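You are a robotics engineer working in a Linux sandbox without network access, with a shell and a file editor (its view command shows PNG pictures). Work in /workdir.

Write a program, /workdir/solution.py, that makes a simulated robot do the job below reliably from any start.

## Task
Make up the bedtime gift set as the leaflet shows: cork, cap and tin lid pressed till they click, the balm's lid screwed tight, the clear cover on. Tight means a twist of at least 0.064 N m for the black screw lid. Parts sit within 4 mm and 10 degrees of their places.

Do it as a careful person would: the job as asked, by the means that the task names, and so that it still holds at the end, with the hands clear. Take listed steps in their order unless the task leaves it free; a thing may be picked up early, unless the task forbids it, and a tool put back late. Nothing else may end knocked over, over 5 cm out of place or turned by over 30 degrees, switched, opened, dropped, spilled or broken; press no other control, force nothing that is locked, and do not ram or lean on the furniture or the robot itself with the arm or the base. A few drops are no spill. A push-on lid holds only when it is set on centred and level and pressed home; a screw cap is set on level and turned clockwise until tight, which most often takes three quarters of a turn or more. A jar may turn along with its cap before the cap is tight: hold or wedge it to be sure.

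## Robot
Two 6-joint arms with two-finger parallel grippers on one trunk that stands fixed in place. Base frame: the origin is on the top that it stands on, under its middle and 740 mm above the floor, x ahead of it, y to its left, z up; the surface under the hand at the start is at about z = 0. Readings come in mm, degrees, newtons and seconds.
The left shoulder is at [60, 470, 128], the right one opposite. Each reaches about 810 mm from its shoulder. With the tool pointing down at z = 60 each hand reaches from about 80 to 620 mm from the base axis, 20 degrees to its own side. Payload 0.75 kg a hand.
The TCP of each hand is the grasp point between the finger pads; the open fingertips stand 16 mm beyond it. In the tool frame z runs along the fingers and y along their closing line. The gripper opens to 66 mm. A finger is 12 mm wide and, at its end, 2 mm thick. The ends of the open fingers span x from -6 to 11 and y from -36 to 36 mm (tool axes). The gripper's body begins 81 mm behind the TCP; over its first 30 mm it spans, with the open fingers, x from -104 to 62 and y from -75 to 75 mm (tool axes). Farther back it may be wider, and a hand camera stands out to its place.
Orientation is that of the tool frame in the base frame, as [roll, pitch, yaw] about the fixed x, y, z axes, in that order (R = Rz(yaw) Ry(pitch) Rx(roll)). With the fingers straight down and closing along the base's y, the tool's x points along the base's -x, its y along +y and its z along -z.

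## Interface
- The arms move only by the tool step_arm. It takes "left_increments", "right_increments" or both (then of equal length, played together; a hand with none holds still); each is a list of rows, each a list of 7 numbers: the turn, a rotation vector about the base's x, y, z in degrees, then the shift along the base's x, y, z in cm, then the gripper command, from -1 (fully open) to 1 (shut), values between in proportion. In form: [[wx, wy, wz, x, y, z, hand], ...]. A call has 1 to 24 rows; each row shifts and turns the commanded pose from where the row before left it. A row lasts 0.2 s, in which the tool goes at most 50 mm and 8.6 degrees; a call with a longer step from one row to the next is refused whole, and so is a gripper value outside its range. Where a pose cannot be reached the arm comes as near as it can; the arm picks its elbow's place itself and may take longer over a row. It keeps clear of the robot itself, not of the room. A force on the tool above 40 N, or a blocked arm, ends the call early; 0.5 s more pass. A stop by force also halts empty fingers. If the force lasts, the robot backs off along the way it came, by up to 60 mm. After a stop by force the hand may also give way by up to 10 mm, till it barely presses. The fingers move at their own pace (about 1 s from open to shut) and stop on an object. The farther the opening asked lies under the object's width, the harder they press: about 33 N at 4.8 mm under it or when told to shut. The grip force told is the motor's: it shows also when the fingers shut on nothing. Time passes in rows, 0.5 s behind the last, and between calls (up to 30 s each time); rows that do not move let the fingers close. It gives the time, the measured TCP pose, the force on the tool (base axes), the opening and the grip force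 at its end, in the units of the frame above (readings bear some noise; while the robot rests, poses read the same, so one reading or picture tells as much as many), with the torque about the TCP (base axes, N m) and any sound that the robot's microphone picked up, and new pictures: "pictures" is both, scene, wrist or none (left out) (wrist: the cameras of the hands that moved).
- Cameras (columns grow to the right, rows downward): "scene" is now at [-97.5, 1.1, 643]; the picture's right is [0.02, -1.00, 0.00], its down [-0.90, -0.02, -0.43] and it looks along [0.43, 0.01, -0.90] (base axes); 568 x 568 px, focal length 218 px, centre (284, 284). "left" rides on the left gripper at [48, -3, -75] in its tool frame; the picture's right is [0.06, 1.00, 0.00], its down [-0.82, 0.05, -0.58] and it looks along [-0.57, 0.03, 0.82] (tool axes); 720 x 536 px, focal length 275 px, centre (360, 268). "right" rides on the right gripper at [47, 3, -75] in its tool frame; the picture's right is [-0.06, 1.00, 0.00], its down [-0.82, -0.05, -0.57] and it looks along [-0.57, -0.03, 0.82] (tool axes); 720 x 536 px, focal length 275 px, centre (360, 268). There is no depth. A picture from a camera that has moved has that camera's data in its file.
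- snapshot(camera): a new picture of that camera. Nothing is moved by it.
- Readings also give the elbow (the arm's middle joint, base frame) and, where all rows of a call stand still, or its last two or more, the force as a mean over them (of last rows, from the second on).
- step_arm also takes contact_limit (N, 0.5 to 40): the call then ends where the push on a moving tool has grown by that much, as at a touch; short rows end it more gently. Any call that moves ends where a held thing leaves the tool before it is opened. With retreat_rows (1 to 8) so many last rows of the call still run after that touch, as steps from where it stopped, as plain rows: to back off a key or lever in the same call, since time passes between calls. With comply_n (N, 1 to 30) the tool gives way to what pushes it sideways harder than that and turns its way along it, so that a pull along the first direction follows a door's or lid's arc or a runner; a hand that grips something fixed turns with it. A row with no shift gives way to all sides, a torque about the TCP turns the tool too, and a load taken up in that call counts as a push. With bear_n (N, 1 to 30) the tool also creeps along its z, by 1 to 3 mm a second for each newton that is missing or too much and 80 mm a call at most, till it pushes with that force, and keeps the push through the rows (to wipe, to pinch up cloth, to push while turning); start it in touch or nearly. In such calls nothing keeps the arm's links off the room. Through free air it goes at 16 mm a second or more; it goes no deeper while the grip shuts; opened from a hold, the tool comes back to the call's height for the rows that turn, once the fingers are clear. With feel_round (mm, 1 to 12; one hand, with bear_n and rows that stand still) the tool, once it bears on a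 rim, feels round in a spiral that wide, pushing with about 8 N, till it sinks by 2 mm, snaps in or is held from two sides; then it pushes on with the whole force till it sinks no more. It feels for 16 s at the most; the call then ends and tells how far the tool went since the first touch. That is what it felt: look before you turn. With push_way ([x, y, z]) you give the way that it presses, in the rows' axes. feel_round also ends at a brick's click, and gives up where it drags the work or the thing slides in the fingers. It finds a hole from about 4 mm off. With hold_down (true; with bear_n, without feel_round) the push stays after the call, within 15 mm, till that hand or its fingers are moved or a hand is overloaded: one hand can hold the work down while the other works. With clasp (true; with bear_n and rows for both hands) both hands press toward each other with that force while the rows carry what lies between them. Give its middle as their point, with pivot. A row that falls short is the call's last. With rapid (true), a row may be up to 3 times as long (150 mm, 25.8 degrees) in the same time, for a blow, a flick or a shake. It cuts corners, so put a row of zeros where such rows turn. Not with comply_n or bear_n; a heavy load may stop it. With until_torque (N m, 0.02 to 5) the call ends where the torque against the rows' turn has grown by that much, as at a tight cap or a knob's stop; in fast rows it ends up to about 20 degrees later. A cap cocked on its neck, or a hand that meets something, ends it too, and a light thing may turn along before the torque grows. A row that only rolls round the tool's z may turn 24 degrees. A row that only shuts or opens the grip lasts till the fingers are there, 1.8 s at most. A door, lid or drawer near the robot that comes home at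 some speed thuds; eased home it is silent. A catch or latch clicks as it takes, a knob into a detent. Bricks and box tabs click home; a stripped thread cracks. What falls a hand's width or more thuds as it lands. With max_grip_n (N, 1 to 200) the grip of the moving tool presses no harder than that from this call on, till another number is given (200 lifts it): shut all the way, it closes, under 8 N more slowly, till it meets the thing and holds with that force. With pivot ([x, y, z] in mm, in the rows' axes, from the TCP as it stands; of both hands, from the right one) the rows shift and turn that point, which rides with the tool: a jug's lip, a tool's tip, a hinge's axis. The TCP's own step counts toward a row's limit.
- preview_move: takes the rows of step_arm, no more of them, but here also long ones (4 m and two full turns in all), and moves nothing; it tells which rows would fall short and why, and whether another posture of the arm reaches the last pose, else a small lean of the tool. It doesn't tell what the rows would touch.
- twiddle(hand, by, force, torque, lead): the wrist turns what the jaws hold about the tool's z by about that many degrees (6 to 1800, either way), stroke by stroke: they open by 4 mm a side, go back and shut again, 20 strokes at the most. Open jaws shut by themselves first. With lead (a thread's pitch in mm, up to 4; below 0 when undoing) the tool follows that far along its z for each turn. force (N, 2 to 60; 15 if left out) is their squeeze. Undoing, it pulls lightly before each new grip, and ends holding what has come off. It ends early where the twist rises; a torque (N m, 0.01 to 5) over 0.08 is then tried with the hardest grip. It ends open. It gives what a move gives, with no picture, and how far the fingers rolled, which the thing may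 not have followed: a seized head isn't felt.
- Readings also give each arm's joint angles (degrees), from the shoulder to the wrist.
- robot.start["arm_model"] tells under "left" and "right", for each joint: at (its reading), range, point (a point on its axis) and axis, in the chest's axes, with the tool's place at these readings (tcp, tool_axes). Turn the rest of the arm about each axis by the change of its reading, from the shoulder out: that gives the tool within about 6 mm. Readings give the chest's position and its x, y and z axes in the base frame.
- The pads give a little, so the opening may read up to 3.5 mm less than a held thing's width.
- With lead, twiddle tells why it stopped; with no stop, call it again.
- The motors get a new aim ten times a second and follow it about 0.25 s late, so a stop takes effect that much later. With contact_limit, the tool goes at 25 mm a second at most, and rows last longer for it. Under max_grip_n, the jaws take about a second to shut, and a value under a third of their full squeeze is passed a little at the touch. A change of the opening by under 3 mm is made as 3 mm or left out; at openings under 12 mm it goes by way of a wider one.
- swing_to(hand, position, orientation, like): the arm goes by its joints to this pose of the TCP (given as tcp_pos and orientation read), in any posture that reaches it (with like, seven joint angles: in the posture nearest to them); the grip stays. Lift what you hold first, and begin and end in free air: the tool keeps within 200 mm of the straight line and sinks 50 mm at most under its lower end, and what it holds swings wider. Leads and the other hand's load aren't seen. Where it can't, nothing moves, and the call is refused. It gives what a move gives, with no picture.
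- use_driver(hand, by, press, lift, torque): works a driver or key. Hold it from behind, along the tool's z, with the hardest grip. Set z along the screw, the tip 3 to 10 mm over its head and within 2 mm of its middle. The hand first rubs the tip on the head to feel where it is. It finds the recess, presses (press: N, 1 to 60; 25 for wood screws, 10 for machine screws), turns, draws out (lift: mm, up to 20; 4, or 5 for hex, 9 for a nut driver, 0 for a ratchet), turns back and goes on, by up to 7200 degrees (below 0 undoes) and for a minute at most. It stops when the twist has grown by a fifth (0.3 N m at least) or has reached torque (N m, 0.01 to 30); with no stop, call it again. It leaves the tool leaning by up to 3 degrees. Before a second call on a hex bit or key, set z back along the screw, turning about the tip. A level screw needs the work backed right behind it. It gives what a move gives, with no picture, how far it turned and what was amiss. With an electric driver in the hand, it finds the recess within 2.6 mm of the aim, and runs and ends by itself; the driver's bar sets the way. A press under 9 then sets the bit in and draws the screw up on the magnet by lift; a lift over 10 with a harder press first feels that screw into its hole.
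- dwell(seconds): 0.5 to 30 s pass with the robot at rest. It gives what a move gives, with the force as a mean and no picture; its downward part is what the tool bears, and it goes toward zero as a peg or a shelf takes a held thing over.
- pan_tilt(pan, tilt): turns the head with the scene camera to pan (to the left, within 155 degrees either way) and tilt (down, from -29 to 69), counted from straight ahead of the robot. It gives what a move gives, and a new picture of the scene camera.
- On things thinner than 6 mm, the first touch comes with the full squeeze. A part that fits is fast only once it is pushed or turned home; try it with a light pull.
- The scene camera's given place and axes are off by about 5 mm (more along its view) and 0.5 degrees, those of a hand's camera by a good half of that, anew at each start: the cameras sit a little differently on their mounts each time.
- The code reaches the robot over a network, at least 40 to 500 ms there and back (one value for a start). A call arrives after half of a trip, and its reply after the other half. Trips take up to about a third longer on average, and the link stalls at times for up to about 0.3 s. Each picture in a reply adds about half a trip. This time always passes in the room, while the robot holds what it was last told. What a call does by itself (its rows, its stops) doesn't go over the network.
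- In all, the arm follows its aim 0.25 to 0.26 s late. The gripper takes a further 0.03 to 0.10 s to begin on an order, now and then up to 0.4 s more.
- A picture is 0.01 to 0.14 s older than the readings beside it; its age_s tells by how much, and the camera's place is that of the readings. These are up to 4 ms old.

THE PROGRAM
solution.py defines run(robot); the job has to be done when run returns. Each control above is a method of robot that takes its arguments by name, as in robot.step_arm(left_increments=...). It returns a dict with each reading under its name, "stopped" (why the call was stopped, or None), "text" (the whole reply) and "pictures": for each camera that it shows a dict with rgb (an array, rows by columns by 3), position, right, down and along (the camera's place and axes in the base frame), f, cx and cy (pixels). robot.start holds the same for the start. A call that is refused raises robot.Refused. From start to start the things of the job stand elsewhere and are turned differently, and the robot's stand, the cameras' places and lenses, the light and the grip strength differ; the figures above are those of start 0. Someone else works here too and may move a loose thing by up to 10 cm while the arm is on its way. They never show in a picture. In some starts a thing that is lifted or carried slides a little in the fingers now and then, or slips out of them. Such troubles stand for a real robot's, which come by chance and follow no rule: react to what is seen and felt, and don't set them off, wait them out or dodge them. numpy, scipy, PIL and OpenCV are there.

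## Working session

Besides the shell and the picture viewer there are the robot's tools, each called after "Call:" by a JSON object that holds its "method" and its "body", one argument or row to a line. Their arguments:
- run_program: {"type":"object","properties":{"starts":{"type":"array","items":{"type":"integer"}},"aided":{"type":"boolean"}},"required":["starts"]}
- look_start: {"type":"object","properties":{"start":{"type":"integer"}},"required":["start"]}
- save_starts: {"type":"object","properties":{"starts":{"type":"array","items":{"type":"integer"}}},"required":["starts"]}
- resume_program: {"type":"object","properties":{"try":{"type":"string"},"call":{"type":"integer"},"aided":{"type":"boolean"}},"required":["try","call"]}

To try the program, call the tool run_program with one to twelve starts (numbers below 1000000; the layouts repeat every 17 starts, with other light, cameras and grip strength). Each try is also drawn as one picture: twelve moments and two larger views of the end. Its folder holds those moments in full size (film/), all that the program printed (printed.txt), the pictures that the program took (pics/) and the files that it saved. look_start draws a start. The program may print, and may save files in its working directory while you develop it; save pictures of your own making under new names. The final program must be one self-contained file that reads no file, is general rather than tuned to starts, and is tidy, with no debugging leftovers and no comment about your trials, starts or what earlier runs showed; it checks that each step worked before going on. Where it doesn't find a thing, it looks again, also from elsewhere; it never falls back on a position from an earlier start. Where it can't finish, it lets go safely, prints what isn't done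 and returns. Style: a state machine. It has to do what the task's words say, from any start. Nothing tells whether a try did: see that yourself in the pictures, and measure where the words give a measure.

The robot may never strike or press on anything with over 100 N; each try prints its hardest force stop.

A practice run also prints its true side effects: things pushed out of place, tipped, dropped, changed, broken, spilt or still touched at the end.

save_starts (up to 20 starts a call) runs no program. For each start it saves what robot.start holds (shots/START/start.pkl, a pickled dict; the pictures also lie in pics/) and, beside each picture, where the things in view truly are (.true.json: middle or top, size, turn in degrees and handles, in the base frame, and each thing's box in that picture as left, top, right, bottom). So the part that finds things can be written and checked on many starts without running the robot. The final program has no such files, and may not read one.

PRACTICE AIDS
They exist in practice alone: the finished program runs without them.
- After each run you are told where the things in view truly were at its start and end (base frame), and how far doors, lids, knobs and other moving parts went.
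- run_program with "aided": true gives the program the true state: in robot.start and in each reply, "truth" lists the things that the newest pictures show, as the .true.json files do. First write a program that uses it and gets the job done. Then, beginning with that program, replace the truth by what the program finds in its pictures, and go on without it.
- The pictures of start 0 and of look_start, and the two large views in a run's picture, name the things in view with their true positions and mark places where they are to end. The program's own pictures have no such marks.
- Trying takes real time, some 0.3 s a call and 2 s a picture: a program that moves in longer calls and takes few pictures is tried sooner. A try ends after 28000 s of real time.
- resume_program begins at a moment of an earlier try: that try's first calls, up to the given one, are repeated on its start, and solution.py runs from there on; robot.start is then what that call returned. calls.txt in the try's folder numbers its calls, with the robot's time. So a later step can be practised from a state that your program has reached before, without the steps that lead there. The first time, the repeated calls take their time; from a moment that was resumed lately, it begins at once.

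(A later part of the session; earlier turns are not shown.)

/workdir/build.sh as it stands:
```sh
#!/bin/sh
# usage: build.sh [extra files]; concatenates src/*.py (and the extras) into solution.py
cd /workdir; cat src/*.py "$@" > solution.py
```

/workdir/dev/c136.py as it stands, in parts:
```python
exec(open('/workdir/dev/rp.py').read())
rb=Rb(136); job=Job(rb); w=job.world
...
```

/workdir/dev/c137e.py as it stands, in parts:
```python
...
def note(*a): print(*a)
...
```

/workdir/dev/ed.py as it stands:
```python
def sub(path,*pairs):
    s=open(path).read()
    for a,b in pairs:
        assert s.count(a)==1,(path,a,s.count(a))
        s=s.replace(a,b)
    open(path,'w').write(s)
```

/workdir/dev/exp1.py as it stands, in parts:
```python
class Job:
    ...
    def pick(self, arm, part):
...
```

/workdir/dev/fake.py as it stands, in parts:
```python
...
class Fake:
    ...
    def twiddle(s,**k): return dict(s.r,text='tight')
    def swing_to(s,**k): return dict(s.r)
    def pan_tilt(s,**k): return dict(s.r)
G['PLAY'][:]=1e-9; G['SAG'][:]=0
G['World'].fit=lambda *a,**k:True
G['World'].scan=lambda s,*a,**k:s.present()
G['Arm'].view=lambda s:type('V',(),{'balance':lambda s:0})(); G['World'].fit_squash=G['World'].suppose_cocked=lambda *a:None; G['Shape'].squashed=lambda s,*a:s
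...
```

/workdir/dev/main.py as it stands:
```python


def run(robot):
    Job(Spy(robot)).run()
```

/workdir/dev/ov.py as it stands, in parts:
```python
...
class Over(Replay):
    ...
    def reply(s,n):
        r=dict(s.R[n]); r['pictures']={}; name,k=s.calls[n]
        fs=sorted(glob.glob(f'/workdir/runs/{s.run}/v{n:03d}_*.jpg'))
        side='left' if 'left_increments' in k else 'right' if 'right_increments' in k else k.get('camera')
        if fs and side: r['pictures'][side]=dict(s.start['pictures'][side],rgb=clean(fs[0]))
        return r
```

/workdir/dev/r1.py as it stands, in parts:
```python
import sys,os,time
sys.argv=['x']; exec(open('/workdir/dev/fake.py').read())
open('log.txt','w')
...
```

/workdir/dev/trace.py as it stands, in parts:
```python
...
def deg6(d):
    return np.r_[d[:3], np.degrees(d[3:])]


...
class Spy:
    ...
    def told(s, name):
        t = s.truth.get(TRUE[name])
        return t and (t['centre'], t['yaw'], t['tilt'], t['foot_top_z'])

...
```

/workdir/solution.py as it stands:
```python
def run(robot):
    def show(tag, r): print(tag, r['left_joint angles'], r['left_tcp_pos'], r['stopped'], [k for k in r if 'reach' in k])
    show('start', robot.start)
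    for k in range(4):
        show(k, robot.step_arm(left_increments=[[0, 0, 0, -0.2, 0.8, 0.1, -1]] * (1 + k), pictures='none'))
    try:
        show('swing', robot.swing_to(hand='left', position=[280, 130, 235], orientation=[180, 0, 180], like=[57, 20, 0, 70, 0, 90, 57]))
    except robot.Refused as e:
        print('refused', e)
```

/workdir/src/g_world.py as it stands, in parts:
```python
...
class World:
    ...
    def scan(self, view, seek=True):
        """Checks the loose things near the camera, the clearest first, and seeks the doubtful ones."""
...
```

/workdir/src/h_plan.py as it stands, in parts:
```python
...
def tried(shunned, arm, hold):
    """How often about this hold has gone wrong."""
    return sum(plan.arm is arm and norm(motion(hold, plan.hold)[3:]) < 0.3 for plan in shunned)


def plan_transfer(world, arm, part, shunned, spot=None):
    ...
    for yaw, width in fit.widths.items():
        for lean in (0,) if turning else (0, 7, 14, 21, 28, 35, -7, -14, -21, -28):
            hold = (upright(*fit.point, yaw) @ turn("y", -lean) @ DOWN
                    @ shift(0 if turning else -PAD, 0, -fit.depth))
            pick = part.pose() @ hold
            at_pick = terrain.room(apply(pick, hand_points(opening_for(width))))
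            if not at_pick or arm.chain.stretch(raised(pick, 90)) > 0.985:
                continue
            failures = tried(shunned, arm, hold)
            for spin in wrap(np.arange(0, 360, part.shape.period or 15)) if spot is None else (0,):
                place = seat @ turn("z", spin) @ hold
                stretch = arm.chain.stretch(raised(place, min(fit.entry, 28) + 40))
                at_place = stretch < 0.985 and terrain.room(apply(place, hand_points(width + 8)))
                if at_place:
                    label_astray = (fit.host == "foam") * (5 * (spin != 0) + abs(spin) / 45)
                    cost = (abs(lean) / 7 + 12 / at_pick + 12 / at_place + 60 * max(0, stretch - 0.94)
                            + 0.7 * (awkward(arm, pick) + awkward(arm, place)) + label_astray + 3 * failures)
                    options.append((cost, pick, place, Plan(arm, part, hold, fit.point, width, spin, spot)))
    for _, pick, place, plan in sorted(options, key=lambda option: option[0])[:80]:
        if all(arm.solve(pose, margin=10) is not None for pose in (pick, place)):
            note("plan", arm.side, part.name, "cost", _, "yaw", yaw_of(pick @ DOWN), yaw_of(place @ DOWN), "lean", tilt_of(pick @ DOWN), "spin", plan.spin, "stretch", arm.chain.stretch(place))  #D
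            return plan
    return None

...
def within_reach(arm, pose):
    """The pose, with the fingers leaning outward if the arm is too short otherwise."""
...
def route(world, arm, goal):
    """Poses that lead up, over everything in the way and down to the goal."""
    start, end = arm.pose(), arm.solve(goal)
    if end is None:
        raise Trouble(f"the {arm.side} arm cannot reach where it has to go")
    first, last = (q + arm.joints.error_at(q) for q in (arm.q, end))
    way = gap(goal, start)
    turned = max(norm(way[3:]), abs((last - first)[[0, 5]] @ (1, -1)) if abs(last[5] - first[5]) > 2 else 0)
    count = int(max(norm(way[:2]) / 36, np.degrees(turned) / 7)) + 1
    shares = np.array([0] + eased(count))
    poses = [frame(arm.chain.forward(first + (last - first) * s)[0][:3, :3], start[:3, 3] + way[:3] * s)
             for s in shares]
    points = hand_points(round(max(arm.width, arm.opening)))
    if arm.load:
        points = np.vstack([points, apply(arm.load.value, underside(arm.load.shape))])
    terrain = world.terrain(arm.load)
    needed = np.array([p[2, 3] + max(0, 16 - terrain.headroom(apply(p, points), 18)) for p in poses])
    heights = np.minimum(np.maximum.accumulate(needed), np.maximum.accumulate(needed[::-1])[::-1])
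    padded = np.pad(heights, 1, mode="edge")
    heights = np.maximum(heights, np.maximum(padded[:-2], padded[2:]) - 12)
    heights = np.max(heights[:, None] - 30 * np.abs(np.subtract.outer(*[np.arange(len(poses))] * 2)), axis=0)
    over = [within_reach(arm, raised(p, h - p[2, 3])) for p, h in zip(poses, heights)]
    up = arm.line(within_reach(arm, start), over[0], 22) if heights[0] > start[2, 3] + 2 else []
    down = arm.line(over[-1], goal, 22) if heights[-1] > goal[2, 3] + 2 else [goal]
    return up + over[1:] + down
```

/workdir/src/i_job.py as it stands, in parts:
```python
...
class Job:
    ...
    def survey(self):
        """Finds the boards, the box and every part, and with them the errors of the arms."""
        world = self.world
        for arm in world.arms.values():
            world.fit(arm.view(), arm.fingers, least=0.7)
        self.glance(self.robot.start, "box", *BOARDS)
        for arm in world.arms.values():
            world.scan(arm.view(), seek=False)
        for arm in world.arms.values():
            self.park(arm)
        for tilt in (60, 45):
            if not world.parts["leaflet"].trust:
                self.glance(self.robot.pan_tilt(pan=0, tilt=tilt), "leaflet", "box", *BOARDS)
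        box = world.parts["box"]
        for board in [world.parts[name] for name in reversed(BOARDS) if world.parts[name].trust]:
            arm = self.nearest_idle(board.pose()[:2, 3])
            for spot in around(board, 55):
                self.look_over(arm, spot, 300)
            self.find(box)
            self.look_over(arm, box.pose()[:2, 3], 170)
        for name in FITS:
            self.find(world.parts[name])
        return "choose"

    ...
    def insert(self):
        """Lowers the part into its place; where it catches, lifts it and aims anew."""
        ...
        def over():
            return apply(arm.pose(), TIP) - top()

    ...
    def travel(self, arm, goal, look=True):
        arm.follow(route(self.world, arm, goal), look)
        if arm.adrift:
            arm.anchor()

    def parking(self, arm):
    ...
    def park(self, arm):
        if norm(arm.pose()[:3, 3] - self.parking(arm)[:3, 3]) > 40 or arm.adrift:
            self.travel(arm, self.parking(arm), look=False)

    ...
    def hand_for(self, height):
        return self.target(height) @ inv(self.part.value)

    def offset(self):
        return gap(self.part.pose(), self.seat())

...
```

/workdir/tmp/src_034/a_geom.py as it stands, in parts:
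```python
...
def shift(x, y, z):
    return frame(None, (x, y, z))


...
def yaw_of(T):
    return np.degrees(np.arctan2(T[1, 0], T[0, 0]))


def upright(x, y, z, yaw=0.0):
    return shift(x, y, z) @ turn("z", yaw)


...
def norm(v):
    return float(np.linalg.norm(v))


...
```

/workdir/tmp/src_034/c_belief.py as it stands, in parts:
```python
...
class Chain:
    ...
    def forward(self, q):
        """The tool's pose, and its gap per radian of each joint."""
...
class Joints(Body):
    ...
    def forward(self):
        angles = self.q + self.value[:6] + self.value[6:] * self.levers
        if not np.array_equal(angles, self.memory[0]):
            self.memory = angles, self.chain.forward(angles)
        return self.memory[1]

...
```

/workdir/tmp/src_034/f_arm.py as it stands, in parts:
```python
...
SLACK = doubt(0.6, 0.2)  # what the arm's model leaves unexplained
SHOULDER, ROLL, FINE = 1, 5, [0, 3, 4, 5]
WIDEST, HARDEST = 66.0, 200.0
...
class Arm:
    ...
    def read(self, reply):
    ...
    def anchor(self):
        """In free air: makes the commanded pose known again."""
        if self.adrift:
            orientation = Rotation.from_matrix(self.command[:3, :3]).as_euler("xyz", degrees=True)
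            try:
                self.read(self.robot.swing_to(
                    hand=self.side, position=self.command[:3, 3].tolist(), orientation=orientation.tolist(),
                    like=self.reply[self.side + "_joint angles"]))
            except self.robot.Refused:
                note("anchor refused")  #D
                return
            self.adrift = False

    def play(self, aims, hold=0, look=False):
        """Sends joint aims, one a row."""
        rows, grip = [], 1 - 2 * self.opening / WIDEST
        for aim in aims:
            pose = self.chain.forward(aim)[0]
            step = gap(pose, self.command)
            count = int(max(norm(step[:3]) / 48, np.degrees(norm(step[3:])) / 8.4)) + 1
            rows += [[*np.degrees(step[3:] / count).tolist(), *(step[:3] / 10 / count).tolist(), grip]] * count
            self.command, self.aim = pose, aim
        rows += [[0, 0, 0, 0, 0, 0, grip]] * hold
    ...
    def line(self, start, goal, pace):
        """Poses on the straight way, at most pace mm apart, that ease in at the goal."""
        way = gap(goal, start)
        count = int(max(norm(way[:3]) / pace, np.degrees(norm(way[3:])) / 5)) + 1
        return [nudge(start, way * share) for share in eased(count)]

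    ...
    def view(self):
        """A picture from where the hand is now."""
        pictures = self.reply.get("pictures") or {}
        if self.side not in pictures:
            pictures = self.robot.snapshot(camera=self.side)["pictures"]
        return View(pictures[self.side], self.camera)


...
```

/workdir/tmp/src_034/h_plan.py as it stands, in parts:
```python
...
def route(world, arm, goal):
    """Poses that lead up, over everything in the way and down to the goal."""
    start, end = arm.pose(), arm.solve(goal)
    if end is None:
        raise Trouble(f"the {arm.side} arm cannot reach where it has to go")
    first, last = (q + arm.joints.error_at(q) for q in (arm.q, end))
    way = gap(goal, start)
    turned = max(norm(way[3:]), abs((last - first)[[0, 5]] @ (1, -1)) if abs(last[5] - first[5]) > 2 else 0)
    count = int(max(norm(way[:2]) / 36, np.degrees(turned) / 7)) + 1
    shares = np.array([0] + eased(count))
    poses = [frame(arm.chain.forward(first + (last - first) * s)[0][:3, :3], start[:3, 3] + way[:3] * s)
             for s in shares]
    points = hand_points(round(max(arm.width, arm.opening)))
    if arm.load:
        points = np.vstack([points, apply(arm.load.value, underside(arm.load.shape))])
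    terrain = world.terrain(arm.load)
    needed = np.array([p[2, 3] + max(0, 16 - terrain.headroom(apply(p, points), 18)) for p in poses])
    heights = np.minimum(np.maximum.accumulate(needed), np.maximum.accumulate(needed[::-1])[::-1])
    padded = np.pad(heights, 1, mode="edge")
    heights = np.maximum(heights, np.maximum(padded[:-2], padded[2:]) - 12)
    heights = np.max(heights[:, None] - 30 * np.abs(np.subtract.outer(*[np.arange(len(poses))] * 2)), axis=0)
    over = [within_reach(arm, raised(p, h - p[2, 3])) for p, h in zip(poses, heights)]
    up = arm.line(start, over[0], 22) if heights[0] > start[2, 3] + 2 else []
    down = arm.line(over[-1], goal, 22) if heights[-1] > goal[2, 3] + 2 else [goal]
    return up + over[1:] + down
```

```bash
cd /workdir && python3 - <<'E'
import sys; sys.path.insert(0,'dev')
from ed import sub
sub('src/h_plan.py',('arm.line(within_reach(arm, start), over[0], 22)','arm.line(start, over[0], 22)'),
('''                    cost = (abs(lean) / 7 + 12 / at_pick''','''                    cost = (slant / 7 + 12 / at_pick'''),
('''            failures = tried(shunned, arm, hold)
''','''            failures, slant = tried(shunned, arm, hold), max(abs(lean), np.degrees(norm(gap(pick, upright(0, 0, 0, yaw_of(pick @ DOWN)) @ DOWN)[3:])))
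'''))
sub('src/h_plan.py',('''            failures, slant = tried(shunned, arm, hold), max(abs(lean), np.degrees(norm(gap(pick, upright(0, 0, 0, yaw_of(pick @ DOWN)) @ DOWN)[3:])))
''','''            failures = tried(shunned, arm, hold)
            slant = max(abs(lean), np.degrees(np.arccos(min(1, -pick[2, 2]))))
'''))
sub('src/f_arm.py',('SHOULDER, ROLL, FINE = 1, 5, [0, 3, 4, 5]','SHOULDER, ELBOW, ROLL, FINE = 1, 2, 5, [0, 3, 4, 5]'),
('''        """In free air: makes the commanded pose known again."""
        if self.adrift:
            orientation = Rotation.from_matrix(self.command[:3, :3]).as_euler("xyz", degrees=True)
            try:
                self.read(self.robot.swing_to(
                    hand=self.side, position=self.command[:3, 3].tolist(), orientation=orientation.tolist(),
                    like=self.reply[self.side + "_joint angles"]))
            except self.robot.Refused:
                note("anchor refused")  #D
                return
            self.adrift = False
''','''        """In free air: makes the commanded pose known again."""
        if self.adrift:
            self.swing(self.aim)

    def bend(self):
        """In free air: draws in a nearly straight arm, whose elbow might else fold the wrong way."""
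        for elbow in (0.8, 1.0, 1.2, 0.6):
            if self.q[ELBOW] < 0.45:
                self.swing(self.q + (elbow - self.q[ELBOW]) * np.array([0, -0.5, 1, 0, -0.5, 0]))

    def swing(self, aim):
        """Goes by the joints to that aim, if the robot finds a way."""
        pose = self.chain.forward(aim)[0]
        orientation = Rotation.from_matrix(pose[:3, :3]).as_euler("xyz", degrees=True)
        with suppress(self.robot.Refused):
            self.read(self.robot.swing_to(hand=self.side, position=pose[:3, 3].tolist(),
                                          orientation=orientation.tolist(),
                                          like=np.degrees(np.insert(aim, 2, 0)).tolist()))
            self.command, self.aim, self.adrift = pose, aim, False
        note("swing", self.side, np.degrees(aim), np.degrees(self.q), self.adrift, self.pose()[:3, 3])  #D
'''))
sub('src/i_job.py',('''            world.scan(arm.view(), seek=False)
        for arm in world.arms.values():
            self.park(arm)
''','''            world.scan(arm.view(), seek=False)
        for arm in world.arms.values():
            arm.bend()
            self.park(arm)
'''),('''        if arm.adrift:
            arm.anchor()
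''','''        arm.anchor()
'''))
E
grep -n "anchor\|adrift\|let_drift" src/*.py; cat dev/exp_drop3.py
```

```text
src/f_arm.py:36:        self.let_drift()
src/f_arm.py:88:    def let_drift(self):
src/f_arm.py:90:        self.command, self.aim, self.adrift = self.reading, self.q, True
src/f_arm.py:92:    def anchor(self):
src/f_arm.py:94:        if self.adrift:
src/f_arm.py:111:            self.command, self.aim, self.adrift = pose, aim, False
src/f_arm.py:112:        note("swing", self.side, np.degrees(aim), np.degrees(self.q), self.adrift, self.pose()[:3, 3])  #D
src/f_arm.py:130:                self.let_drift()
src/i_job.py:396:        arm.anchor()
src/i_job.py:403:        if norm(arm.pose()[:3, 3] - self.parking(arm)[:3, 3]) > 40 or arm.adrift:


class Dropper(Spy):
    """opens the fingers in the middle of one move"""
    armed = None
    def step_arm(s, **k):
        go = Spy.__getattr__(s, 'step_arm')
        if not s.armed:
            return go(**k)
        (share, width), s.armed = s.armed, None
        key = [q for q in k if q.endswith('increments')][0]; rows = [list(r) for r in k[key]]
        at = int(1 + share * (len(rows) - 3)); rows = rows[:at + 2]
        for r in rows[at:]:
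            r[6] = max(-1, 1 - 2 * (width + 14) / 66)
        r = dict(go(**dict(k, **{key: rows}))); r['stopped'] = 'dropped'
        note('DROP at row', at, 'of', len(k[key]), r[key[:-10] + 'tcp_pos'])
        return r


class DropJob(Job):
    """the job without its lids, with parts let go on their way"""
    def survey(self):
        state = Job.survey(self)
        self.dice = np.random.default_rng(int(abs(self.world.parts['box'].pose()[0, 3]) * 1000))
        self.to_do = [str(self.dice.choice(['salts jar', 'mist bottle'])), 'tea caddy', str(self.dice.choice(['green roll-on', 'purple roll-on']))]
        self.drops = {n: 2 if n in ('tea caddy', 'candle tin') else 1 for n in self.to_do}
        for n in self.to_do:
            FITS[n].host, FITS[n].place = 'box', FITS[n].place @ shift(0, 0, FLOOR)
        self.fell = False
        return state

    def travel(self, arm, goal, look=True):
        if self.dropping and arm.load:
            self.dropping = False; self.fell = True
            self.robot.armed = 0.2 + 0.25 * self.dice.random(), self.plan.width
        Job.travel(self, arm, goal, look)

    dropping = False

    def carry(self):
        if self.fell:
            note('RETAKEN', self.part.name, self.troubles); self.troubles = 0; self.fell = False
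        if self.drops.get(self.part.name):
            self.drops[self.part.name] -= 1; self.dropping = True
            return Job.carry(self)
        self.put_back(); self.to_do.pop(0)
        return 'choose'

    def approach(self):
        if self.fell:
            note('truly', self.part.name, self.robot.told(self.part.name))
        return Job.approach(self)

    def choose(self):
        self.fell = False
        return Job.choose(self)

    def finish(self):
        if self.to_do:
            note('GAVE UP', self.to_do[0], self.robot.told(self.to_do[0])); self.free_hand(); self.to_do.pop(0)
            return 'choose'
        return Job.finish(self)


def run(robot):
    globals()['print'] = lambda *a: None
    DropJob(Dropper(robot)).run()
```

```bash
cd /workdir && cat > dev/exp_cock.py <<'E'


class CockJob(Job):
    """sets some lids down off centre, once"""
    spoil = None

    def choose(self):
        if self.spoil is None:
            self.dice = np.random.default_rng(int(abs(self.world.parts['box'].pose()[0, 3]) * 1000))
            self.spoil = {'cork': self.dice.uniform(6, 11)}
            other = str(self.dice.choice(['tin lid', 'screw lid', 'screw lid', 'tin lid', 'spray cap']))
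            self.spoil[other] = {'tin lid': self.dice.uniform(5, 12), 'screw lid': self.dice.uniform(4, 9), 'spray cap': self.dice.uniform(3.5, 6)}[other]
        return Job.choose(self)

    def insert(self):
        off = self.spoil.pop(self.part.name, None)
        if off is None:
            return Job.insert(self)
        a = self.dice.uniform(0, 2 * np.pi); arm = self.arm
        d = shift(off * np.cos(a), off * np.sin(a), 0)
        arm.go(d @ self.hand_for(self.fit.entry + 12), 6)
        arm.go(d @ self.hand_for(self.fit.entry - 1), 3, free=False, look=True)
        note('SPOILT', self.part.name, off, deg6(self.offset()), self.robot.told(self.part.name))
        print('spoilt', self.part.name, round(off))
        return 'release'


def run(robot):
    CockJob(Spy(robot)).run()
E
./build.sh dev/trace.py dev/main.py; python3 - <<'E'
import sys; sys.path.insert(0,'/workdir/dev')
from ed import sub
sub('/workdir/dev/fake.py',("    def swing_to(s,**k): return dict(s.r)\n","""    def swing_to(s,**k):
        a=k['hand']; s.q[a]=np.radians(k['like'])[JOINTS]; s.T[a]=T=s.ch[a].forward(s.q[a])[0]
        s.r[a+'_tcp_pos']=k['position']; s.r[a+'_orientation']=k['orientation']; s.r[a+'_joint angles']=k['like']
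        return dict(s.r)
"""))
E
python3 dev/fake.py 136 129 137 && cp solution.py tmp/dev_main.py && ./build.sh dev/trace.py dev/exp_cock.py
```

```text
The gift set is made up.
136 sim 628 cpu 18 calls 293
The gift set is made up.
129 sim 633 cpu 15 calls 292
The gift set is made up.
137 sim 638 cpu 15 calls 291
```

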